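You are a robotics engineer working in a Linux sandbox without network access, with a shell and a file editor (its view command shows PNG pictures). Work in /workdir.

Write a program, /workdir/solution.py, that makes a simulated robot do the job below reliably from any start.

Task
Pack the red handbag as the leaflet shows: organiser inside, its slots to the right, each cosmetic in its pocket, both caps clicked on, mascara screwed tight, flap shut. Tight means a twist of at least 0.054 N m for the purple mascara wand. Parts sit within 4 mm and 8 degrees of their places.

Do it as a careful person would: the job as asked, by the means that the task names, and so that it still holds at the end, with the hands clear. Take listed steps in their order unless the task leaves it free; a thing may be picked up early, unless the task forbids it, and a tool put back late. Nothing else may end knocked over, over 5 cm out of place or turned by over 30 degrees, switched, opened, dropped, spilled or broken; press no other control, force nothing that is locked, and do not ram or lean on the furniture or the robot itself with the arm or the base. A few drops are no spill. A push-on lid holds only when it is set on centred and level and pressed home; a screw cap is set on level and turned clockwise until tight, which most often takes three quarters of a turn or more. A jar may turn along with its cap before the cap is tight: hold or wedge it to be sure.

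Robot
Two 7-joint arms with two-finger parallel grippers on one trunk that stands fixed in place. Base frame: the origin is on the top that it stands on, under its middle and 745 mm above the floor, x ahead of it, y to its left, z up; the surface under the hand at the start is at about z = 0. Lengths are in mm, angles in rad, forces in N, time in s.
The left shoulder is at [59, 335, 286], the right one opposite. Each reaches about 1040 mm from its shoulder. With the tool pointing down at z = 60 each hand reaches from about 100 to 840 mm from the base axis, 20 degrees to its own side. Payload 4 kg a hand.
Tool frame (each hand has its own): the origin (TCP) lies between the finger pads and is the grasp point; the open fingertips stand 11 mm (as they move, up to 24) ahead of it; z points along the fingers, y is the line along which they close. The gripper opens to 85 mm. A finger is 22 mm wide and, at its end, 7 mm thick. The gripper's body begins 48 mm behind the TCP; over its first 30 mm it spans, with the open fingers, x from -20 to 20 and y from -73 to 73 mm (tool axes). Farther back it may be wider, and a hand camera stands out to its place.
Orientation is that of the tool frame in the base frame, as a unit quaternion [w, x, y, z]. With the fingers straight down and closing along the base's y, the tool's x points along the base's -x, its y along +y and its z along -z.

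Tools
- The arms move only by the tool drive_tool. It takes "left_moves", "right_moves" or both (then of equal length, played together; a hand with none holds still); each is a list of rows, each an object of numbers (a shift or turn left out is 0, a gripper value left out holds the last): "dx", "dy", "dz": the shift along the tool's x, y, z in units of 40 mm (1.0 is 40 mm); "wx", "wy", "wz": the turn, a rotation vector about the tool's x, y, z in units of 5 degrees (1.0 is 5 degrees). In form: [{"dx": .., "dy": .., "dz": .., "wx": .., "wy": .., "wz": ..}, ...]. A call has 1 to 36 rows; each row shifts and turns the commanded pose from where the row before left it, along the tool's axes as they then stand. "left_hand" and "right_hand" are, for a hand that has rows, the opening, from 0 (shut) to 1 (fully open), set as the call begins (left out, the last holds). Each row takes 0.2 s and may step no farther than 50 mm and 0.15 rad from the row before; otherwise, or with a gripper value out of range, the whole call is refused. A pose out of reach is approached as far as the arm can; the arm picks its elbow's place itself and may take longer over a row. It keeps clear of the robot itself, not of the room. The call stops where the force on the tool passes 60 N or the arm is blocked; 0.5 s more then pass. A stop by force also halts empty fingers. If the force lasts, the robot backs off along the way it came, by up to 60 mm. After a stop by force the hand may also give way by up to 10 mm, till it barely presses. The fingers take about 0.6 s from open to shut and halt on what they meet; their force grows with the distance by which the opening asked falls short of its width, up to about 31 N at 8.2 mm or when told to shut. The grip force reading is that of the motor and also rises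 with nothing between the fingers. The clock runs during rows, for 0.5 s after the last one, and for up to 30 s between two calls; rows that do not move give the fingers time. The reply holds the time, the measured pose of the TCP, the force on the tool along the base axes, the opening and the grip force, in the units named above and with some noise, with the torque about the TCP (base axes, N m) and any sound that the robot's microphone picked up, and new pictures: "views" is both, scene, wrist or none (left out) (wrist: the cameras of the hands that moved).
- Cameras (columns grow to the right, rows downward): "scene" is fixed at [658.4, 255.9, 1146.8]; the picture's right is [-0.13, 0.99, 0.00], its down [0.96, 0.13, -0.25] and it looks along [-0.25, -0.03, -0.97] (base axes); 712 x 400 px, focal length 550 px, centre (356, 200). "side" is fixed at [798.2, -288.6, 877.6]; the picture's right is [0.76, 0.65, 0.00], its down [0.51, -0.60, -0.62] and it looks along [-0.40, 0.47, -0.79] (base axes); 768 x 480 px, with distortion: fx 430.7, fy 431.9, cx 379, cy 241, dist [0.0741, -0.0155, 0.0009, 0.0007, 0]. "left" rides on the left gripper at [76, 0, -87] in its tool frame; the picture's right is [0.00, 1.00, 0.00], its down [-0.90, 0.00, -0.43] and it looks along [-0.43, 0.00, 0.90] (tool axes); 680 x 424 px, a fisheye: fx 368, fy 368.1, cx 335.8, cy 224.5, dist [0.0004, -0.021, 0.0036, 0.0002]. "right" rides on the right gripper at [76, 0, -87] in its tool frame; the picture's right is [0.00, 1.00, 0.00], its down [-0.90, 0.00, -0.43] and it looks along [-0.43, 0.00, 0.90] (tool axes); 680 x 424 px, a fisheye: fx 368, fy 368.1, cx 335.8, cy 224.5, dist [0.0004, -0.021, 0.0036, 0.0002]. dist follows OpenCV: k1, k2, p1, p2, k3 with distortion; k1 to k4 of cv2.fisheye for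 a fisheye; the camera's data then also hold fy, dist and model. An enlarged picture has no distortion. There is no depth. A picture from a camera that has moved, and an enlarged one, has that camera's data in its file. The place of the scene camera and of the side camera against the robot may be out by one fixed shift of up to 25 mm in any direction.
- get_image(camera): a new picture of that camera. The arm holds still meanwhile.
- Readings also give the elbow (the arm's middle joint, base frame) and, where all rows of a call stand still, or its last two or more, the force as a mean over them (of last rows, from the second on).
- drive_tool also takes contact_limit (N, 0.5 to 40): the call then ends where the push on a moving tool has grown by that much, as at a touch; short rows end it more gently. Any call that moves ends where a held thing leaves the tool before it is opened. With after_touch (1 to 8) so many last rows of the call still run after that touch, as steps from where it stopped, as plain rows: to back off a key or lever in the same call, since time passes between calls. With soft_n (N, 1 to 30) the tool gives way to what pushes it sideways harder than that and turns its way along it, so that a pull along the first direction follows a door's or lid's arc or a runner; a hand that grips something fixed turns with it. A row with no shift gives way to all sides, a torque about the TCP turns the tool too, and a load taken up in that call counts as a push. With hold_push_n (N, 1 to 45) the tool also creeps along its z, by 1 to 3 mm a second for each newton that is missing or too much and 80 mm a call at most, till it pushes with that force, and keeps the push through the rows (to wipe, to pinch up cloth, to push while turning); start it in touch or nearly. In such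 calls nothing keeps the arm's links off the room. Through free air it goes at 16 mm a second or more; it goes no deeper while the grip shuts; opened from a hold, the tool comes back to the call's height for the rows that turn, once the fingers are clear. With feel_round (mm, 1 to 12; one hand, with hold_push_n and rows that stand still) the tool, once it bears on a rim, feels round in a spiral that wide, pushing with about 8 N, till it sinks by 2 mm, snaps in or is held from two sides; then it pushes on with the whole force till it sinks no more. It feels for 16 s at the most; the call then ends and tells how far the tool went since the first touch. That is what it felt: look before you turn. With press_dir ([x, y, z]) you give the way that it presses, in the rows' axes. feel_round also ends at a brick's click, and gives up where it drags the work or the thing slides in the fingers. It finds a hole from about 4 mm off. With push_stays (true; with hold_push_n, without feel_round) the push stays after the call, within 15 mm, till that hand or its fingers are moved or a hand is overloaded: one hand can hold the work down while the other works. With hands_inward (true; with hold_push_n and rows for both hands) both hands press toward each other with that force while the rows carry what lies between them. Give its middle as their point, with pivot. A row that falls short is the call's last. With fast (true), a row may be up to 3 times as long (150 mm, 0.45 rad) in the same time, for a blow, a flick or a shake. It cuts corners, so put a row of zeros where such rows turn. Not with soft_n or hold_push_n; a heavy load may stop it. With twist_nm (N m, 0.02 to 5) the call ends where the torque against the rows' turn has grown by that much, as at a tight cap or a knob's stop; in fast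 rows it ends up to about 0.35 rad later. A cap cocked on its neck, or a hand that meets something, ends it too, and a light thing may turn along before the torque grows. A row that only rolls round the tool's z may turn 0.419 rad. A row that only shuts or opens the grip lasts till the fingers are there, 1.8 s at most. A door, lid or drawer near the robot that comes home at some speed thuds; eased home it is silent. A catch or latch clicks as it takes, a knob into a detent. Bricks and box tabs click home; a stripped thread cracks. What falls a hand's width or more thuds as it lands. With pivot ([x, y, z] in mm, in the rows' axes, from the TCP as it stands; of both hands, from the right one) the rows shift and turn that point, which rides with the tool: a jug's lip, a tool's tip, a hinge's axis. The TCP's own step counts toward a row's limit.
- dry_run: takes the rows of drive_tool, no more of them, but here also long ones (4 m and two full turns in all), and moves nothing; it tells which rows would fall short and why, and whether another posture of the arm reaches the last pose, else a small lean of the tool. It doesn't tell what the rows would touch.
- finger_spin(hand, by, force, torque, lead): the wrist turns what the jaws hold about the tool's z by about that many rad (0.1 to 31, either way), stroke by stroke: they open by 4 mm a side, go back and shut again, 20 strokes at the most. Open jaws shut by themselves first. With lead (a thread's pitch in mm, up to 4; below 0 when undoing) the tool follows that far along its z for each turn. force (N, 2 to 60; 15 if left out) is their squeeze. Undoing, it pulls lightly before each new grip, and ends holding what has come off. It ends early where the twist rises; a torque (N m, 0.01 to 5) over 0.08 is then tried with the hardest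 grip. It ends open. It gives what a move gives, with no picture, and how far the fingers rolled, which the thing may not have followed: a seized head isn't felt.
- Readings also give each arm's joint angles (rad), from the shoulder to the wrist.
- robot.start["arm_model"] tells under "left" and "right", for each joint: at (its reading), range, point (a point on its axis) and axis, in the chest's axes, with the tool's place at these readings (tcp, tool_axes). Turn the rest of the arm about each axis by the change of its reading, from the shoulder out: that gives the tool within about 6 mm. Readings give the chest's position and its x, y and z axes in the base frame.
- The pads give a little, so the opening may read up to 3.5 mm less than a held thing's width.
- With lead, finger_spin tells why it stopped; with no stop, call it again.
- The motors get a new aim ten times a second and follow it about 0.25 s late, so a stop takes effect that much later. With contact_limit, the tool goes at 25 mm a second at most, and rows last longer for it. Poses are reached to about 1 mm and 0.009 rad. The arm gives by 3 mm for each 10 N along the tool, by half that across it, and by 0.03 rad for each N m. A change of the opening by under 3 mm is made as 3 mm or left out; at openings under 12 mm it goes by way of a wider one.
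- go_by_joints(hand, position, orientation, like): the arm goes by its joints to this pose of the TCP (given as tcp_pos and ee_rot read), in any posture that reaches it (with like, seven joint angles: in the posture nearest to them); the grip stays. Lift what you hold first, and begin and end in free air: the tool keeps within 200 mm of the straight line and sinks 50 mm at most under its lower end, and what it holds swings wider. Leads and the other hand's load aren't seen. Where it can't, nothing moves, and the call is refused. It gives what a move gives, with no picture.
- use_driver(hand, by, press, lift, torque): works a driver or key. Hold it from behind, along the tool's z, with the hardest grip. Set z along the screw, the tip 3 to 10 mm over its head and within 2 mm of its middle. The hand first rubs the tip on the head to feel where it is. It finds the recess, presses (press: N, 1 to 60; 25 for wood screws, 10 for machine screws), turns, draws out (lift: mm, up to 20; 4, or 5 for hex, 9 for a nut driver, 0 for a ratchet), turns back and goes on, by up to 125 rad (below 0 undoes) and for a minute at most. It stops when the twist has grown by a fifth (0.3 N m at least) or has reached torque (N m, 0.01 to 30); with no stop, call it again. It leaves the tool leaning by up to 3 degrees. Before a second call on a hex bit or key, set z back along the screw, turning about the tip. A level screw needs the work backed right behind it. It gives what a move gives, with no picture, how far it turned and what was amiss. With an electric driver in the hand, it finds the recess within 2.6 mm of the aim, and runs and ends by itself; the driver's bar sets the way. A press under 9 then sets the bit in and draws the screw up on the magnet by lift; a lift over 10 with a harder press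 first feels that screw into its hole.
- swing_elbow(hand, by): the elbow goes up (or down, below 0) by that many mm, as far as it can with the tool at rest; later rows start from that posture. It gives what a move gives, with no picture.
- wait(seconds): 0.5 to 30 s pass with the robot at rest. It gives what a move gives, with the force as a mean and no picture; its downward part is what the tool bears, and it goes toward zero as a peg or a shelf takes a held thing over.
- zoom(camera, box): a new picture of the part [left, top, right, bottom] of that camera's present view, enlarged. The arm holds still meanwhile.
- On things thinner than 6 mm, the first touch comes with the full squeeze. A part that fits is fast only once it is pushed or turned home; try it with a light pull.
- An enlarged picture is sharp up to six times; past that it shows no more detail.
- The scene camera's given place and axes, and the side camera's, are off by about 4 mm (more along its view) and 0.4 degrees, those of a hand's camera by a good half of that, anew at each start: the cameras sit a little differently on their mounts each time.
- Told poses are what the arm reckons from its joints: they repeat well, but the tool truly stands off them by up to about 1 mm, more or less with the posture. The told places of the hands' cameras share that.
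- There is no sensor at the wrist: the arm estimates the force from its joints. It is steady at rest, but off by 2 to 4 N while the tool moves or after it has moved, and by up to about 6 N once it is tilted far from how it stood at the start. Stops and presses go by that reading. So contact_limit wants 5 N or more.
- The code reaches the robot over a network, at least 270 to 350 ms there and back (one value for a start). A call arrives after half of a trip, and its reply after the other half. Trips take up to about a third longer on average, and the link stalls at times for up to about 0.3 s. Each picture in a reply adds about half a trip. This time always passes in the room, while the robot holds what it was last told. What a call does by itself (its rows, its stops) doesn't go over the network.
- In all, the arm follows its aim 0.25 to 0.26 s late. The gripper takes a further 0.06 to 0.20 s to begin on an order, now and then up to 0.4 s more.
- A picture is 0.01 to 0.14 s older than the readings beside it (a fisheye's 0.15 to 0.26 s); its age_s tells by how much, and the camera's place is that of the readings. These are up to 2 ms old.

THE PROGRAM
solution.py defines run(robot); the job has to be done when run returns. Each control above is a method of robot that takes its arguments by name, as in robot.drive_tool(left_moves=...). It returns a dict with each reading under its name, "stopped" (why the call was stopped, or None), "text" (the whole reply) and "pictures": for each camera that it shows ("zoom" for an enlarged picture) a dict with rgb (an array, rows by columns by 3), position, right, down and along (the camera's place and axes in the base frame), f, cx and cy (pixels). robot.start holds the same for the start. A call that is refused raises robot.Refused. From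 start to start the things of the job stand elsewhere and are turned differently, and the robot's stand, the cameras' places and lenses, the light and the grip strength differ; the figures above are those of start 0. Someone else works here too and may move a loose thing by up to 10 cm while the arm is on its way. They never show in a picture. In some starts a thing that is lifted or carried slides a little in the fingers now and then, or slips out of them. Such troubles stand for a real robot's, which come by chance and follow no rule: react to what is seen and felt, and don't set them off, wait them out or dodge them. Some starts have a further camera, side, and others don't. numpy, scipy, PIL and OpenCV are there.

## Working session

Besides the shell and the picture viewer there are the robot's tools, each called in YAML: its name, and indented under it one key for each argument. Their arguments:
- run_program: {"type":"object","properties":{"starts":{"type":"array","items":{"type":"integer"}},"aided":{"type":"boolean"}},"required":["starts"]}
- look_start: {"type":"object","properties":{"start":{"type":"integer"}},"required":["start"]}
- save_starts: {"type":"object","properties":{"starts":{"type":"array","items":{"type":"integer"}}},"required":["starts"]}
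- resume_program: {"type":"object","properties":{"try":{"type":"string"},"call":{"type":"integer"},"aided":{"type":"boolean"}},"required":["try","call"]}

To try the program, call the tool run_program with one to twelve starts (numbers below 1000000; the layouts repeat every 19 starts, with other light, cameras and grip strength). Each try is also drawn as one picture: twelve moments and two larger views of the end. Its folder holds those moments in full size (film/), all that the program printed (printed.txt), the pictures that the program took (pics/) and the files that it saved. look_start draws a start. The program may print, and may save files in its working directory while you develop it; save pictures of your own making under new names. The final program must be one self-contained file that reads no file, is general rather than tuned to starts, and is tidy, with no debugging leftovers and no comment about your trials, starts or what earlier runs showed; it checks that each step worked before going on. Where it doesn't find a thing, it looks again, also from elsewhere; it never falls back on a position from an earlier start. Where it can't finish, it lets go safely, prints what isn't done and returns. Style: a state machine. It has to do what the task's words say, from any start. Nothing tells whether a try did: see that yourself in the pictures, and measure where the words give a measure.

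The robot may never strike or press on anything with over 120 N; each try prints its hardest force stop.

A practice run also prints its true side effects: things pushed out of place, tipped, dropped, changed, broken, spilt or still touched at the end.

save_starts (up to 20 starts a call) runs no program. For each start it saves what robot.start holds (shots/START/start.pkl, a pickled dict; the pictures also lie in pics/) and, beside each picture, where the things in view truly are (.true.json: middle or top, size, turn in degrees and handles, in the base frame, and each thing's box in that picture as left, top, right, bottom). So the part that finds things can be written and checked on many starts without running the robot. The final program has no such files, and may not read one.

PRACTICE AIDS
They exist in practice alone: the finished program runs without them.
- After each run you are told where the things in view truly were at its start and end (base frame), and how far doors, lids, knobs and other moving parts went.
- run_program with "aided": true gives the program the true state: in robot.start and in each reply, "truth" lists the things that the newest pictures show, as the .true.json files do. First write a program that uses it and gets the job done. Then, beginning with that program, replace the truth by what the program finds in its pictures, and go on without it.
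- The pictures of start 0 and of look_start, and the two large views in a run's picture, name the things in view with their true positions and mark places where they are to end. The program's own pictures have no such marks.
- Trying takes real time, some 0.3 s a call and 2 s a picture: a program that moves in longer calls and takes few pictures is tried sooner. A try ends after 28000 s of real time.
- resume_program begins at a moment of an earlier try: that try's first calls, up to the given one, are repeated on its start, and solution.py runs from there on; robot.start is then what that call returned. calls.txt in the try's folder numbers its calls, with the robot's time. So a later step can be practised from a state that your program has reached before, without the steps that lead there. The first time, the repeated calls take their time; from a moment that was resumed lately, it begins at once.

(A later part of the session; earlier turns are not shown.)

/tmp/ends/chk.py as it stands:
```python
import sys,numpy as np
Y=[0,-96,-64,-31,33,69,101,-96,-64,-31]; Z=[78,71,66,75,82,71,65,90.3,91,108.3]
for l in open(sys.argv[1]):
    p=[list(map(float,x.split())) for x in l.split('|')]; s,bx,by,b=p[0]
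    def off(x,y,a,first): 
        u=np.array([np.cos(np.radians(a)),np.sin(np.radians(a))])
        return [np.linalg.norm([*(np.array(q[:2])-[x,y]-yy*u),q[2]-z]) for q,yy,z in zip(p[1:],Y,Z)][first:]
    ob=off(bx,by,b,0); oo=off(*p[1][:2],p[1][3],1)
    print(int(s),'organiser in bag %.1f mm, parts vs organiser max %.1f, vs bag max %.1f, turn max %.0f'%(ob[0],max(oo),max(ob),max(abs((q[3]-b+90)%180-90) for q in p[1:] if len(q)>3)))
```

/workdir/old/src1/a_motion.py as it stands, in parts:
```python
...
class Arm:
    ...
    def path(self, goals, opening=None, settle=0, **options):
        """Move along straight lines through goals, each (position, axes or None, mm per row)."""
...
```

View /workdir/runs/069_start211/film.png

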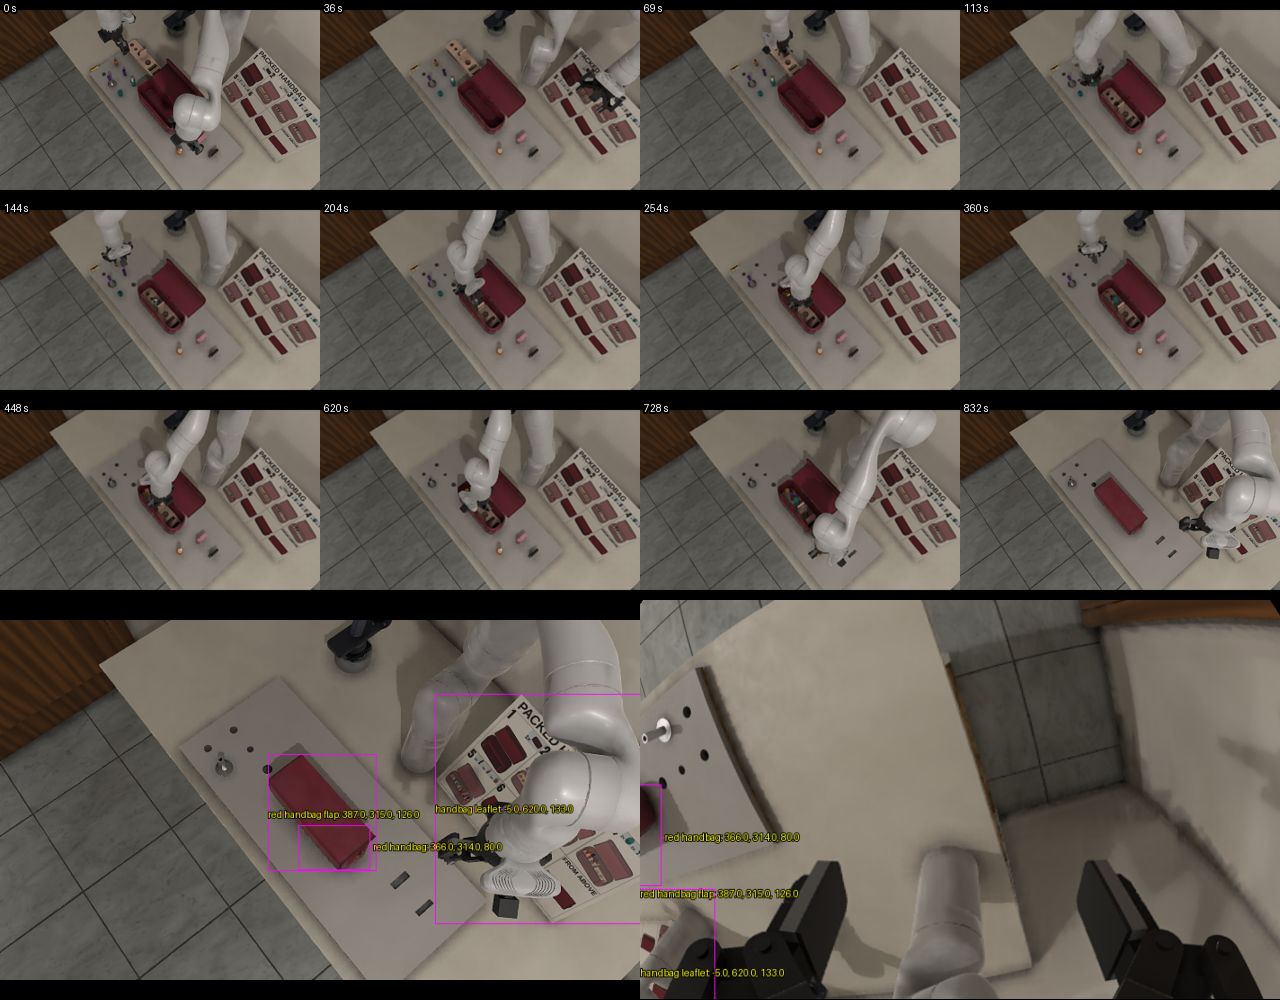

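```bash
cat > /tmp/ends/069.txt <<'E'
199 313 305 89 | 315 305 78 89 | 313 208 71 | 314 241 66 | 315 273 75 | 316 338 82 | 316 374 71 89 | 317 405 65 89 | 313 208 90 | 314 241 91 | 315 273 108
201 338 303 86 | 338 303 78 86 | 331 207 71 | 334 239 66 | 336 273 75 | 341 337 82 | 343 372 71 86 | 345 404 65 86 | 331 207 90 | 334 239 91 | 336 273 108
202 360 290 90 | 360 290 78 90 | 360 193 71 | 360 226 66 | 360 258 75 | 360 323 82 | 361 359 71 90 | 360 391 65 89 | 360 193 90 | 360 226 91 | 360 258 108
203 361 290 90 | 361 290 78 90 | 360 195 71 | 361 227 66 | 361 259 75 | 361 324 82 | 362 360 71 90 | 361 391 65 90 | 360 195 90 | 361 227 91 | 361 259 108
204 376 329 89 | 376 328 78 89 | 375 232 71 | 376 264 66 | 375 298 75 | 377 361 82 | 377 396 71 90 | 377 429 65 89 | 375 232 90 | 376 264 91 | 375 298 108
205 315 306 92 | 316 306 78 92 | 320 210 71 | 319 243 66 | 318 275 75 | 316 339 82 | 315 375 71 92 | 313 407 65 91 | 320 210 90 | 319 243 91 | 318 275 109
206 356 291 89 | 355 291 78 89 | 353 196 71 | 354 227 66 | 355 261 75 | 356 324 82 | 356 360 71 89 | 358 392 65 89 | 353 196 90 | 354 227 91 | 355 261 108
207 348 287 90 | 348 288 78 89 | 347 191 71 | 348 225 66 | 348 257 75 | 349 322 82 | 349 357 71 88 | 350 389 65 89 | 347 191 90 | 348 225 91 | 348 257 108
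208 361 290 90 | 361 291 78 90 | 361 194 71 | 361 228 66 | 361 259 75 | 362 325 82 | 362 360 71 90 | 362 392 65 91 | 361 194 90 | 361 228 91 | 361 259 108
209 356 293 90 | 357 292 78 90 | 357 196 71 | 357 229 66 | 357 261 75 | 357 326 82 | 357 361 71 90 | 356 394 65 91 | 357 196 90 | 357 229 91 | 357 261 108
210 374 303 89 | 375 301 78 89 | 373 205 71 | 374 237 66 | 374 270 75 | 375 334 82 | 376 370 71 88 | 378 402 65 89 | 373 205 90 | 374 237 91 | 374 270 108
211 366 314 91 | 366 316 78 91 | 368 220 71 | 367 253 66 | 367 285 75 | 366 349 82 | 366 385 71 91 | 365 418 65 91 | 368 220 90 | 367 253 91 | 367 285 108
E
python3 /tmp/ends/chk.py /tmp/ends/069.txt; cd /workdir; for s in 199 206 207; do echo == $s; cat runs/069_start$s/printed.txt; done; cat src/f_job.py
```

```text
199 organiser in bag 2.0 mm, parts vs organiser max 1.2, vs bag max 2.7, turn max 0
201 organiser in bag 0.0 mm, parts vs organiser max 1.3, vs bag max 1.3, turn max 0
202 organiser in bag 0.0 mm, parts vs organiser max 1.0, vs bag max 1.0, turn max 1
203 organiser in bag 0.0 mm, parts vs organiser max 1.4, vs bag max 1.4, turn max 0
204 organiser in bag 1.0 mm, parts vs organiser max 1.1, vs bag max 2.0, turn max 1
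205 organiser in bag 1.0 mm, parts vs organiser max 1.4, vs bag max 2.4, turn max 1
206 organiser in bag 1.0 mm, parts vs organiser max 1.2, vs bag max 1.7, turn max 0
207 organiser in bag 1.0 mm, parts vs organiser max 1.5, vs bag max 2.2, turn max 2
208 organiser in bag 1.0 mm, parts vs organiser max 1.4, vs bag max 2.2, turn max 1
209 organiser in bag 1.4 mm, parts vs organiser max 1.4, vs bag max 1.4, turn max 1
210 organiser in bag 2.2 mm, parts vs organiser max 1.2, vs bag max 3.0, turn max 1
211 organiser in bag 2.0 mm, parts vs organiser max 1.3, vs bag max 3.1, turn max 0
== 199
grasp: the organiser is no longer where it was
The handbag is packed and shut.
== 206
centre: the organiser does not stay in the middle of the bag
The handbag is packed and shut.
== 207
grasp: the organiser is no longer where it was
The handbag is packed and shut.
# ---------------------------------------------------------------- the job

ORDER = (ORGANISER, PERFUME, MASCARA, LIPSTICK, PERFUME_CAP, LIPSTICK_CAP, WAND, COMPACT, CARTON, SERUM)
# Points in the board's frame from over which the board and the table round it can be seen.
LOOKOUTS = [(10, 260, 0), (70, -290, 0), (-170, -250, 0), (-190, -110, 0), (210, -60, 0), (-60, -470, 0), (210, 260, 0),
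            (20, 30, 0), (-90, 400, 0), (-240, 130, 0), (-100, -680, 0)]
FOUND, TRIES = 0.55, 8
# The twists to tighten the wand to, stroke by stroke, in N m: 0.054 and a margin for the reading. The push holds its tube.
TWISTS, SCREW_PUSH = (0.14, 0.13, 0.12, 0.11, 0.1, 0.09, 0.09), 32.0


class State(Enum):
    (SURVEY, CALIBRATE, CHOOSE, FIND, GRASP, SWEEP, SET_DOWN, INSERT, PRESS, SCREW, TIGHTEN, CHECK, CENTRE, SHUT, LATCH,
     RECOVER, LEAVE, END) = range(18)


class Job:
    """The state machine: each state has a method of its name, which gives the next state or raises Trouble."""

    def __init__(self, robot):
        self.robot = robot
        self.world = World([Arm(robot, side).shoulder for side in PARKS])
        self.places = self.world.places
        self.hands = [Hand(robot, side, self.world) for side in PARKS]
        self.planner = Planner(self.world, self.hands)
        self.hand, self.thing, self.plan = self.hands[0], ORGANISER, None
        self.views, self.sure, self.packed = [], set(), []
        self.calibrated = self.delivered = self.clicked = self.closed = False
        self.failed, self.troubles, self.datum = None, 0, 0.0

    def run(self):
        state = State.SURVEY
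        while state is not State.END:
            try:
                state = getattr(self, state.name.lower())()
            except Trouble as trouble:
                print(f"{state.name.lower()}: {trouble}")
                if state is not State.RECOVER:
                    self.failed = state
                self.troubles += 1
                state = State.RECOVER if self.troubles < TRIES else State.LEAVE
        undone = [thing.name for thing in ORDER if thing not in self.packed] + ["flap"] * (not self.closed)
        print(f"Not done: {', '.join(undone)}." if undone else "The handbag is packed and shut.")

    # ------------------------------------------------------------ places

    def due(self):
        """The next thing to pack."""
        return next((thing for thing in ORDER if thing not in self.packed), None)

    def seat(self, thing):
        """Where the thing belongs."""
        if thing is ORGANISER:
            return self.places[BAG].shifted(BAG_FLOOR * UP)
        if thing in POCKETS:
            return self.places[ORGANISER] @ Place([0.0, POCKETS[thing], POCKET_FLOOR])
        body, height = SEATS[thing]
        return self.seat(body).shifted(height * UP)

    @staticmethod
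    def entry(thing):
        """How far over its seat the thing first meets what it goes into or onto."""
        if thing in SEATS:
            return SEATS[thing][0].length - SEATS[thing][1]
        return RIM - BAG_FLOOR if thing is ORGANISER else DECK - POCKET_FLOOR

    def place_organiser(self, place):
        self.places[ORGANISER] = place
        self.places.update({thing: self.seat(thing) for thing in self.packed if thing is not ORGANISER})

    def outline(self, thing):
        return self.places[thing].out(thing.corners)

    # ------------------------------------------------------------ looking

    def use(self, hand):
        if hand is not self.hand:
            self.hand.park()
            self.hand = hand
        return hand

    def regard(self, point, eyes, psi=None, hands=None):
        """Bring a hand's camera to one of the eyes to see the point; gives that hand, or None."""
        for hand in hands or sorted(self.hands, key=lambda hand: hand is not self.hand):
            for eye in eyes:
                pose = hand.vantage(eye, point, hand.radial(point) + hand.twist(hand.pose) if psi is None else psi)
                if pose:
                    self.use(hand).travel(pose, None if hand.thing else WIDE)
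                    return hand
        return None

    def overlook(self, point, psi=None, hands=None, height=440.0):
        """A picture from high over the point, in a list that is empty where no hand gets there."""
        asides = [0.0] + [length * heading(k * QUARTER) for length in (70.0, 150.0) for k in range(4)]
        eyes = [at_height(point, z) + aside for aside in asides for z in (height, height + 60.0)]
        hand = self.regard(at_height(point, 30.0), eyes, psi, hands)
        return [hand.look()] if hand else []

    def face(self, bag):
        """Give the work to the hand that is nearer to the bag, and take the bag to stand square to the room."""
        if not self.calibrated:
            self.hands.sort(key=lambda hand: apart(hand.shoulder, bag.origin))
            for hand in self.hands:
                hand.front = heading(bag.yaw) * np.sign(heading(bag.yaw) @ bag.origin)

    def sight_bag(self, guesses):
        """Find the bag from over each of these places in turn."""
        self.places.pop(BAG, None)
        for guess in guesses:
            self.face(guess)
            front = self.hand.front
            views = self.overlook(guess.origin + about_z(bearing(front)) @ [15, 40, 0], bearing(front), self.hands[:1], 480.0)
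            place, score = self.world.search(views, BAG, [guess] * self.calibrated)
            if score > FOUND:
                self.places[BAG] = place
                self.face(place)
                return views
        raise Trouble("the handbag is not to be seen")

    def sight_leaflet(self):
        """Keep clear of the leaflet or, if it can't be made out, of all that is behind that end of the board."""
        board = self.places[BOARD]
        behind = self.places[LEAFLET] = board @ Place([-BOARD.half[0] - 20.0, 300.0, 0.0])
        views = self.overlook(behind.out([-20.0, -20.0, 0.0]), board.yaw)
        for view in views:
            self.places[LEAFLET] = leaflet_foot(view, behind) or behind
        return views

    def likely(self, thing, views):
        """Where the thing may well be: in the board's place for it, or in its own once it has been brought there.

        After a trouble it may also stand askew in the mouth of either, which takes two views to tell.
        """
        homes = [(self.places[BOARD] @ Place(RESTS[thing]), BOARD_TOP - RESTS[thing][2])] if thing in RESTS else []
        homes += [(self.seat(thing), self.entry(thing) * (thing in POCKETS))] if self.delivered else []
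        mouths = [home.shifted(depth * UP) for home, depth in homes if depth > 0 and self.troubles and len(views) > 1]
        return [home for home, _ in homes] + list(filter(None, (self.world.askew(views, thing, mouth) for mouth in mouths)))

    def hunt(self, missing, views, points):
        """Search the views for the missing things, and look from over these points until all are found."""
        newest = len(views)
        for point in [None] + points:
            if point is not None:
                more = self.overlook(point)
                views, newest = views + more, len(more)
            results = {}
            while missing and newest:
                for thing in missing:
                    results[thing] = results.get(thing) or self.world.search(views, thing, self.likely(thing, views), newest)
                best = max(results, key=lambda thing: results[thing][1])
                if results[best][1] < FOUND:
                    break
                self.places[best] = results[best][0]
                missing.remove(best)
                results = {thing: result for thing, result in results.items() if thing.colour != best.colour}
            if not missing:
                break

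    def inspect(self, thing):
        """Make sure of a loose thing's place and posture from two sides."""
        place = self.places[thing]
        middle, views = place.out(thing.middle), []
        upper = np.maximum(self.outline(thing), [-np.inf, -np.inf, middle[2] + 0.4 * np.ptp(self.outline(thing)[:, 2])])
        axis = bearing(place.axis) if lying(place) else self.hand.radial(middle) + QUARTER
        for side in (axis, axis + np.pi):
            eyes = [middle + distance * (np.sin(slope) * heading(side + aside) + np.cos(slope) * UP)
                    for slope in (0.6, 0.35) for aside in (0.0, -0.45, 0.45, -0.9, 0.9) for distance in (290.0, 400.0)]
            eyes = [eye for eye in eyes if self.world.visible(eye, upper, [thing]).mean() > 0.7]
            hand = self.regard(middle, eyes)
            if hand:
                views.append(hand.zoom(middle + (thing.radius + 35.0) * np.r_[np.eye(3), -np.eye(3)]))
        place, score = self.world.search(views, thing, self.likely(thing, views) + [place])
        if views and score < FOUND:
            del self.places[thing]
            raise Trouble(f"the {thing.name} is not where it seemed to be")
        if views:
            self.places[thing] = self.world.oriented(views, thing, self.world.refit(views, thing, place)[0])

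    def settle_board(self, views):
        """Correct the board's place by the things that stand in its places, and theirs by the board's."""
        board, shifts = self.places[BOARD], []
        for thing, view in ((thing, view) for thing in self.sure for view in views):
            rest = board @ Place(RESTS[thing])
            place, share = self.world.refit([view], thing, self.world.centred(view, thing, rest))
            if share > 0.5:
                shifts.append(place.origin - rest.origin)
        if len(shifts) > 2:
            board = self.places[BOARD] = board.shifted(np.median(shifts, 0))
        self.places.update({thing: board @ Place(RESTS[thing]) for thing in self.sure | {STAND}})

    def confirm(self, view, thing, least_share=0.2):
        """Refine the thing's place from a close picture."""
        place, share = self.world.refit([view], thing, self.places[thing], (6.0, 3.0, 1.5, 0.7))
        if share < least_share or share < 0.7 and self.world.borne_out([view], thing, place) < 0.45:
            raise Trouble(f"the {thing.name} is no longer where it was")
        if thing is ORGANISER:
            self.place_organiser(place)
        self.places[thing] = place

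    # ------------------------------------------------------------ states that look

    def survey(self):
        """Find the bag, the board and every thing, first where the board has a place for it."""
        guesses = []
        for hand in self.hands:
            hand.park()
        for name in {"scene", "side"} & set(self.robot.start["pictures"]):
            picture = self.hand.ask("get_image", camera=name)["pictures"][name]
            guesses.append(self.world.search([View(picture, Camera(picture))], BAG))
        guesses = [place for place, score in sorted(guesses, key=lambda guess: -guess[1]) if score > 0.3]
        self.views = self.sight_bag(guesses + [Place([380.0, y, 0.0]) for y in (300.0, 0.0, -300.0)])
        board = self.places[BOARD] = self.places[BAG] @ Place([-10.0, 0.0, 0.0])
        for point in board.out(LOOKOUTS[:2]):
            self.views += self.overlook(point, board.yaw)
        board = self.places[BOARD] = self.world.refit(self.views, BOARD, board, (8.0, 4.0, 2.0, 1.0))[0]
        self.places.update({thing: board @ Place(rest) for thing, rest in RESTS.items()})
        self.views += self.sight_leaflet()
        self.sure = {thing for thing in ORDER[1:] if self.world.borne_out(self.views, thing, self.places[thing]) > 0.45}
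        missing = [thing for thing in ORDER if thing not in self.sure]
        for thing in missing:
            self.places.pop(thing, None)
        self.hunt(missing, self.views, list(board.out(LOOKOUTS[2:])))
        return State.CALIBRATE if ORGANISER in self.places else State.FIND

    def calibrate(self):
        """Learn how the working hand's camera sits on its mount, from three sides of the organiser."""
        hand, place, views = self.use(self.hands[0]), self.places[ORGANISER], []
        for twist in (1.3, 0.0, -1.3):
            psi = hand.radial(place.origin) + twist
            hand.travel(hand.cleared(Place.hand(place.origin + 208.0 * UP - 40.0 * heading(psi), psi), WIDE), WIDE)
            views.append(hand.zoom(place.out(ORGANISER.corners), margin=25))
            if self.world.borne_out(views[-1:], ORGANISER, place, 15.0) < 0.6:
                raise Trouble("the organiser is no longer where it was")
        place = self.world.oriented(views + self.views, ORGANISER, self.world.search(views[1:2], ORGANISER, [place])[0])
        place, share = self.world.refit(views, ORGANISER, place, (6.0, 4.0, 2.0, 1.0, 0.6), [3.0] * 3 + [0.006] * 3)
        if share < 0.6:
            hand.camera.mount[:] = 0.0
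            raise Trouble("the pictures of the organiser do not agree")
        self.places[ORGANISER], self.calibrated = place, True
        views = [view for view in self.views if view.camera is hand.camera]
        for thing in (BAG, BOARD):
            self.places[thing] = self.world.refit(views, thing, self.places[thing], (5.0, 2.5, 1.2))[0]
        self.settle_board(views)
        self.sure.add(ORGANISER)
        return State.CHOOSE

    def choose(self):
        self.failed, self.troubles, self.planner = None, 0, Planner(self.world, self.hands)
        self.hands[0].sounds.clear()
        self.thing, self.delivered = self.due(), False
        if self.thing is None:
            return State.SHUT
        return State.GRASP if self.thing in self.sure else State.FIND

    def find(self):
        """Find the thing anew: near where it was, then all over the table."""
        thing, board = self.thing, self.places[BOARD]
< truncated lines 279-330 >
...tline(thing), margin=25)
        self.confirm(view, thing, 0.5 if thing is ORGANISER else 0.2)
        correction = self.places[thing] @ plan.source.inverse()
        pose = correction @ plan.pose
        hand.move(pose.backed(30.0), step=5.0, contact_limit=2.5 * TOUCH)
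        if hand.feel(pose) > 2.5:
            raise Trouble(f"the fingers met something on their way to the {thing.name}")
        hand.take(thing, plan.width)
        hand.move(*[correction @ pose for pose in plan.way_out], step=20.0)
        return State.INSERT if plan.direct else State.SET_DOWN

    def sweep(self):
        """Push a thing that the hands can't get round into the open."""
        thing, self.failed = self.thing, State.SWEEP
        pusher = self.planner.sweep(thing, self.places[thing])
        if pusher is None:
            raise Trouble(f"the {thing.name} can't be pushed into the open")
        hand, (above, start, end, *away) = self.use(pusher[0]), pusher[1]
        hand.travel(above, 0.0)
        if hand.feel(start) > 2.5 or hand.feel(end) > 2.5:
            raise Trouble(f"the fingers met something beside the {thing.name}")
        hand.move(*away, step=20.0)
        self.places[thing] = self.places[thing].shifted(end.origin - start.origin)
        return State.FIND

    def set_down(self):
        """Leave the thing on a free part of the board, from where it can be taken up better."""
        thing, hand, landing = self.thing, self.hand, self.plan.landing
        hand.travel(landing.shifted(35.0 * UP) @ hand.hold.inverse())
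        hand.check_hold(hand.zoom(self.outline(thing), margin=40))
        hand.move(landing.shifted(12.0 * UP) @ hand.hold.inverse(), step=15.0)
        hand.feel(landing.shifted(-4.0 * UP) @ hand.hold.inverse(), 2.0)
        hand.release(12.0)
        self.places[thing] = landing
        hand.go(hand.pose.backed(60.0), step=20.0)
        return State.GRASP

    def over(self, target, height):
        """The hand's pose that has its load this high over the target."""
        hand, goal = self.hand, target.shifted(height * UP)
        if isinstance(hand.thing, Turned):
            turn = target.yaw + hand.thing.holds[0][1] - (goal @ hand.hold.inverse()).psi
            goal = Place(goal.origin, about_z(turn) @ goal.axes)
        return goal @ hand.hold.inverse()

    def line_up(self):
        """Bring the load down to just over its place, with an eye on both; gives that place."""
        thing, hand, entry = self.thing, self.hand, self.entry(self.thing)
        if thing is ORGANISER:
            hand.travel(hand.cleared(self.over(self.seat(thing) @ Place([-60.0, 0.0, 0.0]), 147.0), hand.opening))
            view = hand.zoom(self.outline(thing), self.places[BAG].out(BAG.rim[0]))
            hand.check_hold(view)
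            self.confirm(view, BAG)
            hand.move(hand.pose.shifted(self.places[BAG].axes @ [60.0, 0.0, 0.0]))
            return self.seat(thing)
        hand.travel(self.over(self.seat(thing), CRUISE - self.seat(thing).origin[2]))
        view = hand.zoom(self.outline(thing), self.outline(ORGANISER))
        hand.check_hold(view)
        if abs(hand.pose.axis[2]) > 0.9:  # Leaning fingers hide the organiser.
            self.confirm(view, ORGANISER)
        hand.move(self.over(self.seat(thing), entry + 20.0), step=20.0)
        target = self.seat(thing)
        view = hand.zoom(self.outline(thing), target.out(np.array([[-35, -45, 25], [35, 45, 25], [35, -45, 25], [-35, 45, 25]])))
        hand.check_hold(view)
        place, share = self.world.refit([view], ORGANISER, self.places[ORGANISER], (2.0, 1.0, 0.6))
        if share > 0.4:
            self.place_organiser(place)
        return self.seat(thing)

    def insert(self):
        """Lower the organiser into the bag, a part into its pocket, or a cap or the wand onto its body."""
        thing, hand, entry = self.thing, self.hand, self.entry(self.thing)
        self.delivered = True
        target = self.line_up()
        hand.sounds.clear()
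        for gap in (10.0, 3.0):
            hand.move(self.over(target, entry + gap), step=10.0)
        goal = self.over(target, -3.0)
        lowest = (100.0 if thing is COMPACT else 94.0) + tip_reach(hand.width)
        goal = goal.raised_to(max(goal.origin[2], lowest))
        deep_enough = max(goal.origin[2] + 3.0, self.over(target, entry - 10.0 if thing in POCKETS else 10.0).origin[2])
        hand.feel(goal, 3.0)
        if hand.pose.origin[2] > deep_enough:
            if thing is not ORGANISER:
                hand.drive([np.zeros(6)] * 3, hold_push_n=8.0, feel_round=3.0, press_dir=(-UP @ hand.pose.axes).tolist())
            hand.ease()
            hand.feel(hand.pose.raised_to(goal.origin[2]), 3.0)
        if hand.pose.origin[2] > deep_enough:
            raise Trouble(f"the {thing.name} does not go in")
        hand.release(20.0 if thing is ORGANISER else 4.5)
        self.places[thing] = target
        hand.move(hand.pose.raised_to(CRUISE + 25.0), step=20.0)
        return self.after_insertion()

    def after_insertion(self):
        return State.SCREW if self.thing is WAND else State.PRESS if self.thing in SEATS else State.CHECK

    def tips_at(self, thing, height, opening=0.0):
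        """The hand as it is turned, upright, with its fingertips this high over the top of the seated thing."""
        top = (self.places[thing] if thing is ORGANISER else self.seat(thing)).out(thing.length * UP)
        return Place.hand(top + (self.datum + height + tip_reach(opening)) * UP, self.hand.pose.psi)

    def proud(self, thing):
        """How far the shut fingertips are over where the top of the seated thing should be."""
        return self.hand.pose.origin[2] - self.tips_at(thing, 0.0).origin[2]

    def touch_top(self, thing, least=-1.9, most=7.0):
        """Set the shut fingertips on the thing's top, which has to stand proud by an amount in this range."""
        self.hand.move(self.tips_at(thing, 9.0), step=15.0)
        self.hand.feel(self.tips_at(thing, least - 1.2), 2.0)
        if not least < self.proud(thing) < most:
            self.delivered &= thing is not self.thing or self.proud(thing) > least
            raise Trouble(f"the top of the {thing.name} is not felt where it should be")

    def gauge(self):
        """Learn on the top of the organiser's tab by how much the hand's told height is off; ends over the thing."""
        hand, self.datum = self.use(self.hands[0]), 0.0
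        seat = self.seat(self.thing)
        above = [Place.hand(at_height(place.origin, CRUISE + 25.0), seat.yaw + self.thing.holds[0][1])
                 for place in (self.places[ORGANISER], seat)]
        hand.travel(above[0])
        hand.grip(0.0)
        self.touch_top(ORGANISER, -7.0)
        self.datum = self.proud(ORGANISER)
        hand.move(*above, step=25.0)
        return hand

    def press(self):
        """Press a cap home with the fingertips until it clicks."""
        thing, hand = self.thing, self.gauge()
        self.touch_top(thing)
        hand.bear(18.0)
        if not hand.heard("snap", "click"):
            hand.bear(30.0)
        home = self.proud(thing) < (2.0 if hand.heard("snap", "click") else 0.5)
        hand.withdraw()
        if not home:
            raise Trouble(f"the {thing.name} has not clicked on")
        return State.CHECK

    def screw(self):
        """Run the wand down between the pads."""
        hand, stroke = self.gauge(), 4.6
        hand.grip(24.0)
        for _ in range(5):
            hand.rewind(stroke)
            for height in (-7.0, -9.0):
                hand.move(self.tips_at(WAND, height, 16.0), step=15.0)
            if abs(hand.grip(0.0) - WAND.holds[0][2]) > 3.5:
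                self.delivered = hand.opening > 2.0
                raise Trouble("the wand is not between the fingers")
            hand.bear(8.0)
            hand.roll(stroke, hold_push_n=8.0)
            hand.ease()
            hand.grip(24.0)
            hand.move(self.tips_at(WAND, -6.0, 16.0), step=10.0)
        return State.TIGHTEN

    def tighten(self):
        """Turn the wand by its top, under a push that keeps the tube from turning, until it has twice borne the twist."""
        hand, stroke, borne = self.hand, 2.4, 0
        hand.move(self.tips_at(WAND, 14.0), step=15.0)
        hand.grip(0.0)
        for twist in TWISTS:
            hand.rewind(stroke)
            self.touch_top(WAND)
            down = self.proud(WAND) < 1.8
            hand.bear(SCREW_PUSH)
            borne += not hand.roll(stroke, 0.2, hold_push_n=SCREW_PUSH, twist_nm=twist) and down
            hand.ease()
            hand.move(self.tips_at(WAND, 14.0), step=15.0)
            if borne == 2:
                return State.CHECK
        raise Trouble("the wand does not come tight")

    def centre(self):
        """Measure the organiser against the bag, and shift it by its tab until it sits in the middle."""
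        hand = self.use(self.hands[0])
        for _ in range(4):
            bag = self.places[BAG]
            hand.travel(hand.cleared(Place.hand(bag.out([-35.0, 0.0, 250.0]), bag.yaw, 0.25), WIDE), WIDE)
            view = hand.zoom(bag.out(BAG.rim[0]), self.outline(ORGANISER))
            self.confirm(view, BAG)
            self.confirm(view, ORGANISER, 0.3)
            place, seat = self.places[ORGANISER], self.seat(ORGANISER)
            if np.linalg.norm((place.out(ORGANISER.corners) - seat.out(ORGANISER.corners)), axis=1).max() < 1.7:
                self.packed += [ORGANISER] * (ORGANISER not in self.packed)
                return State.CHOOSE
            tab = Place.hand([0.0, 0.0, ORGANISER.length - 8.0 + tip_reach(8.0)], 0.0)
            hand.travel((place @ tab).backed(25.0), 17.0)
            if hand.feel(place @ tab, 3.0) > 2.0 or abs(hand.grip(0.0) - ORGANISER.holds[0][2]) > 3.5:
                raise Trouble("the organiser's tab is not between the fingers")
            hand.move(seat @ place.inverse() @ hand.pose, step=1.0)
            hand.grip(15.0)
            self.place_organiser(seat)
        raise Trouble("the organiser does not stay in the middle of the bag")

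    @staticmethod
    def flap_path(aside):
        """The hand's poses, in the bag's frame, that lever the flap up by its lip and tip it over its hinge."""
        path = []
        for angle in np.radians(np.arange(176, 73, -2)):
            along, down = FLAP_LONG + 11.0 * abs(np.cos(angle)), np.interp(np.degrees(angle), [55, 90, 172], [62, 44, 26])
            path.append(Place.hand(HINGE + rotvec([0, -angle, 0]) @ [along, aside, -down], 0.0).backed(tip_reach(50.0)))
        return [path[0].backed(90.0), path[0].backed(55.0)] + path

    def flap_ways(self):
        """The hands and paths that can shut the flap, those with ample room behind it first."""
        ways = []
        for hand, aside in product(self.hands, (0.0, -45.0, 45.0, -70.0, 70.0, -90.0, 90.0)):
            path = [self.places[BAG] @ pose for pose in self.flap_path(aside)]
            room = self.world.room(hand_shape(50).skin, path[:3], [BAG], 14.0)
            if room > 2.0 and hand.reaches(*path[::9], path[2]):
                ways.append((room, hand, path))
        return [way[1:] for way in sorted(ways, key=lambda way: -way[0])]

    def shut(self):
        ways = self.flap_ways()
        if not ways:
            raise Trouble("no hand can get behind the flap")
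        hand, path = ways[self.troubles // 2 % len(ways)]
        self.use(hand).travel(path[0], 50.0)
        hand.move(path[1])
        if hand.feel(path[2], 5.0) > 3.0:
            raise Trouble("the fingers met something behind the flap")
        hand.sounds.clear()
        hand.follow(path[3:], rest=8)
        hand.go(hand.aloft(hand.pose))
        self.clicked = hand.heard("click")
        return State.LATCH

    def latch(self):
        """See that the flap is down; unless its catch was heard to take, press it and feel that it is home."""
        views = self.overlook(self.places[BAG].origin, self.places[BAG].yaw)
        bag = self.places.pop(BAG)
        down = self.world.borne_out(views, SHUT_BAG, bag, 10.0) > max(0.6, self.world.borne_out(views, BAG, bag, 10.0))
        self.places[BAG] = bag
        if not down:
            raise Trouble("the flap is not down")
        if not self.clicked:
            top = bag @ Place.hand([25.0, 0.0, HINGE[2] + 2.5 + tip_reach(0.0) + self.datum], 0.0)
            hand = self.use(self.hands[0])
            hand.travel(top.backed(45.0), 0.0)
            hand.sounds.clear()
            hand.feel(top.backed(-5.0), 3.0)
            hand.bear(15.0)
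            home = hand.heard("click") or abs(hand.pose.origin[2] - top.origin[2]) < 2.5
            hand.withdraw()
            if not home:
                raise Trouble("the flap has not caught")
        self.closed = True
        return State.LEAVE

    # ------------------------------------------------------------ ways out

    def recover(self):
        """Get clear, look at the bag again, and go back to the state that fits what is now held and known."""
        hand = self.hand
        hand.withdraw()
        if self.failed is State.SURVEY:
            return State.SURVEY
        if self.failed is State.SHUT:
            return State.LATCH
        if self.failed is State.GRASP and self.plan:
            self.planner.failures.append(self.plan)
        if self.failed in (State.INSERT, State.PRESS, State.SCREW, State.TIGHTEN, State.CHECK, State.CENTRE, State.LATCH):
            bag = self.places[BAG]
            try:
                views = self.sight_bag([bag, self.places[BOARD]])
            finally:
                self.places.setdefault(BAG, bag)
            if ORGANISER in self.packed:
                guess = self.places[BAG] @ bag.inverse() @ self.places[ORGANISER]
                self.place_organiser(guess)
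                self.place_organiser(self.world.refit(views, ORGANISER, guess, (8.0, 4.0, 2.0, 1.0))[0])
        if hand.thing and self.failed is State.SET_DOWN:
            self.planner.divert(self.plan)
        if hand.thing:
            return State.INSERT if self.plan.direct else State.SET_DOWN
        if self.failed is State.LATCH:
            return State.SHUT
        return State.CENTRE if self.failed is State.CENTRE and self.thing in self.packed else State.FIND

    def carry_aside(self):
        hand = self.hand
        for spot in self.planner.spots(hand.thing)[:1] if hand.thing else ():
            landing = self.world.resting(hand.thing, self.places[hand.thing].axes, spot, BOARD_TOP)
            hand.travel(landing.shifted(20.0 * UP) @ hand.hold.inverse())

    def leave(self):
        """Put down what is still held, and take the hand away, as far as each can be done."""
        for step in (self.hand.withdraw, self.carry_aside, self.hand.put_down, self.hand.withdraw, self.hand.park):
            try:
                step()
            except Trouble as trouble:
                print(f"leave: {trouble}")
        return State.END


def run(robot):
    Job(robot).run()
```

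```bash
cd /workdir; ls my | grep -i leaf; ls -t my | head -30; sed -n 275,335p src/f_job.py
```

```text
a.png
b.png
sc9.png
sc0.png
        """See that the thing sits in its place, or feel for its top where the picture leaves a doubt."""
        thing, hand = self.thing, self.use(self.hands[0])
        seat = self.seat(thing)
        self.places[thing] = seat
        if thing is not ORGANISER:
            hand.travel(hand.cleared(Place.hand(at_height(seat.origin, 215.0), seat.yaw + thing.holds[0][1]), WIDE), WIDE)
            view = hand.zoom(self.outline(ORGANISER), self.outline(thing))
            self.confirm(view, ORGANISER)
            self.places[thing] = seat = self.seat(thing)
            if self.world.borne_out([view], thing, seat, 1.5) < 0.45:
                self.gauge()
                self.touch_top(thing, most=2.0)
                hand.withdraw()
            self.packed.append(thing)
        return State.CENTRE if thing in (ORGANISER, WAND, SERUM) else State.CHOOSE

    # ------------------------------------------------------------ states that handle

    def grasp(self):
        """Take up the thing that is due or, if no hand can get at it, one that is in the way."""
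        thing = self.thing = self.due()
        place = self.places[thing]
        if isinstance(thing, Slab) and upright(place) and np.cos(place.yaw - self.places[BAG].yaw) < 0:
            self.places[thing] = place @ ABOUT_TURN
        plan = self.plan = self.planner.plan(thing, self.places[thing])
        if plan is None and self.failed is State.GRASP:
            plan = self.plan = self.planner.unblock(thing, self.packed)
            if plan is None:
                return State.SWEEP
        if plan is None:
            raise Trouble(f"no hand can get at the {thing.name}")
        thing = self.thing = plan.thing
        hand = self.use(plan.hand)
        hand.travel(plan.pose.backed(Planner.HOVER), plan.opening)
        view = hand.zoom(self.outline(thing), margin=25)
        self.confirm(view, thing, 0.5 if thing is ORGANISER else 0.2)
        correction = self.places[thing] @ plan.source.inverse()
        pose = correction @ plan.pose
        hand.move(pose.backed(30.0), step=5.0, contact_limit=2.5 * TOUCH)
        if hand.feel(pose) > 2.5:
            raise Trouble(f"the fingers met something on their way to the {thing.name}")
        hand.take(thing, plan.width)
        hand.move(*[correction @ pose for pose in plan.way_out], step=20.0)
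        return State.INSERT if plan.direct else State.SET_DOWN

    def sweep(self):
        """Push a thing that the hands can't get round into the open."""
        thing, self.failed = self.thing, State.SWEEP
        pusher = self.planner.sweep(thing, self.places[thing])
        if pusher is None:
            raise Trouble(f"the {thing.name} can't be pushed into the open")
        hand, (above, start, end, *away) = self.use(pusher[0]), pusher[1]
        hand.travel(above, 0.0)
        if hand.feel(start) > 2.5 or hand.feel(end) > 2.5:
            raise Trouble(f"the fingers met something beside the {thing.name}")
        hand.move(*away, step=20.0)
        self.places[thing] = self.places[thing].shifted(end.origin - start.origin)
        return State.FIND

    def set_down(self):
        """Leave the thing on a free part of the board, from where it can be taken up better."""
```

```bash
cd /workdir; ls runs/069_start206/pics | head -60; sed -n 1,140p runs/069_start206/calls.txt | cut -c1-170
```

```text
000_left.json
000_left.png
000_right.json
000_right.png
000_scene.json
000_scene.png
000_side.json
000_side.png
006_scene.json
006_scene.png
007_side.json
007_side.png
010_left.json
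010_left.png
012_left.json
012_left.png
015_left.json
015_left.png
019_left.json
019_left.png
022_zoom.json
022_zoom.png
024_zoom.json
024_zoom.png
028_zoom.json
028_zoom.png
031_zoom.json
031_zoom.png
041_zoom.json
041_zoom.png
054_zoom.json
054_zoom.png
065_zoom.json
065_zoom.png
068_zoom.json
068_zoom.png
073_zoom.json
073_zoom.png
078_zoom.json
078_zoom.png
088_zoom.json
088_zoom.png
090_zoom.json
090_zoom.png
099_zoom.json
099_zoom.png
103_zoom.json
103_zoom.png
112_zoom.json
112_zoom.png
114_zoom.json
114_zoom.png
123_zoom.json
123_zoom.png
126_zoom.json
126_zoom.png
129_zoom.json
129_zoom.png
134_zoom.json
134_zoom.png
1 5.8 s drive_tool
2 12.3 s drive_tool
3 13.4 s swing_elbow
4 13.8 s get_image
5 15.3 s get_image
6 19.9 s drive_tool
7 20.3 s get_image
8 23.4 s drive_tool
9 23.8 s get_image
10 28.6 s drive_tool
11 28.9 s get_image
12 35.3 s drive_tool
13 38.2 s swing_elbow
14 38.6 s get_image
15 57.9 s drive_tool
16 58.3 s zoom
17 62.0 s drive_tool
18 62.4 s zoom
19 66.1 s drive_tool
20 69.1 s swing_elbow
21 69.5 s zoom
22 76.0 s drive_tool
23 76.3 s zoom
24 79.4 s drive_tool
25 82.1 s drive_tool
26 83.5 s drive_tool
27 86.0 s drive_tool
28 87.9 s drive_tool
29 91.1 s drive_tool
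30 92.7 s drive_tool
31 93.0 s zoom
32 94.9 s drive_tool
33 96.6 s drive_tool
34 97.8 s drive_tool
35 106.0 s drive_tool
36 107.7 s drive_tool
37 109.1 s drive_tool
38 110.8 s drive_tool
39 112.1 s drive_tool
40 113.6 s drive_tool
41 113.9 s zoom
42 115.6 s drive_tool
43 116.8 s drive_tool
44 119.8 s drive_tool
45 121.2 s drive_tool
46 122.9 s drive_tool
47 124.4 s drive_tool
48 125.7 s drive_tool
49 127.1 s drive_tool
50 127.5 s zoom
51 130.1 s drive_tool
52 131.3 s drive_tool
53 131.7 s zoom
54 133.3 s drive_tool
55 136.1 s drive_tool
56 137.4 s drive_tool
57 137.8 s zoom
58 141.6 s drive_tool
59 145.1 s drive_tool
60 146.6 s drive_tool
61 147.0 s zoom
62 150.1 s drive_tool
63 152.7 s drive_tool
64 154.0 s drive_tool
65 156.7 s drive_tool
66 158.0 s drive_tool
67 160.3 s drive_tool
68 161.5 s drive_tool
69 161.9 s zoom
70 164.4 s drive_tool
71 164.7 s zoom
72 166.8 s drive_tool
73 168.1 s drive_tool
74 170.5 s drive_tool
75 171.9 s drive_tool
76 173.5 s drive_tool
77 174.9 s drive_tool
78 176.7 s drive_tool
79 177.0 s zoom
80 183.6 s drive_tool
81 184.8 s drive_tool
82 185.1 s zoom
83 188.0 s drive_tool
84 190.6 s drive_tool
85 192.1 s drive_tool
86 194.6 s drive_tool
87 195.9 s drive_tool
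88 198.2 s drive_tool
89 199.5 s drive_tool
90 199.9 s zoom
91 202.2 s drive_tool
92 202.5 s zoom
93 204.1 s drive_tool
94 205.4 s drive_tool
95 207.8 s drive_tool
96 209.4 s drive_tool
97 211.1 s drive_tool
98 212.4 s drive_tool
99 214.2 s drive_tool
100 214.6 s zoom
101 217.9 s drive_tool
102 218.2 s zoom
103 221.9 s drive_tool
104 223.1 s drive_tool
105 223.4 s zoom
106 227.8 s drive_tool
107 230.7 s drive_tool
108 232.1 s drive_tool
109 232.4 s zoom
110 235.3 s drive_tool
111 238.1 s drive_tool
112 239.4 s drive_tool
113 242.0 s drive_tool
114 243.3 s drive_tool
115 246.5 s drive_tool
116 247.8 s drive_tool
117 248.1 s zoom
118 250.6 s drive_tool
119 250.9 s zoom
120 253.1 s drive_tool
121 254.3 s drive_tool
122 256.5 s drive_tool
123 257.8 s drive_tool
124 259.4 s drive_tool
125 260.7 s drive_tool
126 262.1 s drive_tool
127 262.4 s zoom
128 268.7 s drive_tool
129 270.1 s drive_tool
130 270.4 s zoom
131 273.5 s drive_tool
132 276.2 s drive_tool
133 277.6 s drive_tool
134 280.1 s drive_tool
135 281.4 s drive_tool
136 283.7 s drive_tool
137 285.0 s drive_tool
138 285.3 s zoom
139 286.9 s drive_tool
140 287.3 s zoom
```

```bash
cd /workdir; ls /tmp/*.png | head -50; python3 - <<'E'
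from PIL import Image
im=Image.open('runs/069_start211/pics/019_left.png') if __import__('os').path.exists('runs/069_start211/pics/019_left.png') else None
print(im and im.size)
E
ls runs/069_start211/pics | grep png | head -14; grep -l -i leaflet dev/*.py; ls runs | head -20
```

```text
None
000_left.png
000_right.png
000_scene.png
000_side.png
006_scene.png
007_side.png
010_left.png
012_left.png
015_left.png
018_left.png
021_zoom.png
023_zoom.png
026_zoom.png
029_zoom.png
dev/hooks.py
dev/tr.py
002_start16
003_start0
004_start12
005_start17
006_start17
007_start12
008_start12
009_start4
010_start17
011_start17
012_start17
013_start17
014_start17
015_start17
016_start17
017_start17
018_start17
019_start17
020_start17
021_start17ls: cannot access '/tmp/*.png': No such file or directory
```

```bash
cd /workdir; python3 - <<'E'
from PIL import Image
im=Image.open('runs/069_start211/pics/018_left.png'); im=im.resize((im.width*2,im.height*2),Image.LANCZOS); im.save('my/leaf_a.png')
E
ls runs/002_start16/pics | grep png | head -30
```

```text
000_left.png
000_right.png
000_scene.png
000_side.png
001_zoom.png
002_zoom.png
003_zoom.png
004_zoom.png
005_zoom.png
```

View /workdir/my/leaf_a.png

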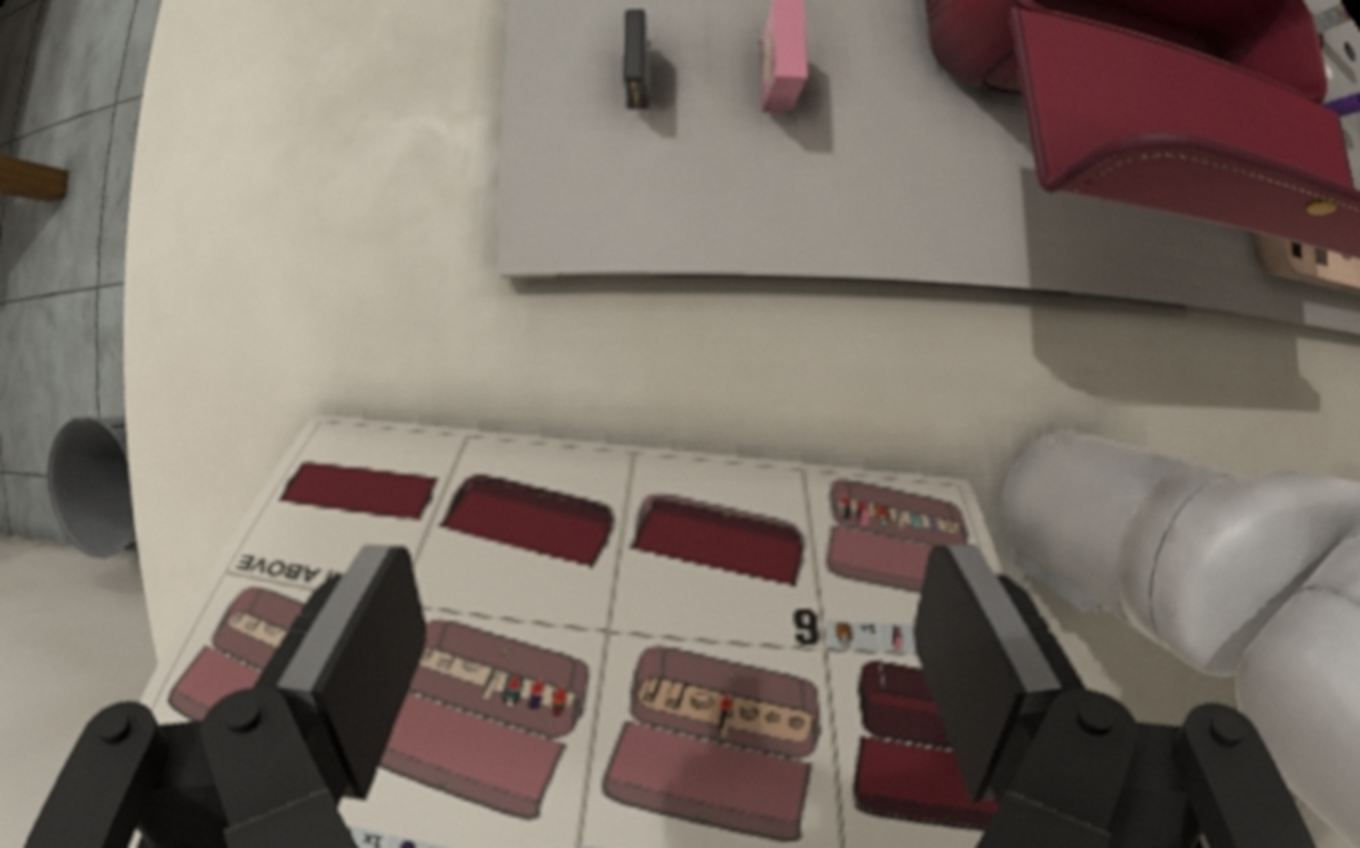

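```bash
cd /workdir; python3 - <<'E'
from PIL import Image
ims=[Image.open(f'runs/002_start16/pics/00{i}_zoom.png') for i in range(1,6)]
print([i.size for i in ims])
W=max(i.width for i in ims);H=max(i.height for i in ims)
o=Image.new('RGB',(W*2,H*3))
for k,i in enumerate(ims): o.paste(i,((k%2)*W,(k//2)*H))
o.save('my/leaf_b.png')
E
```

```text
[(712, 400), (712, 400), (712, 400), (712, 400), (712, 400)]
```

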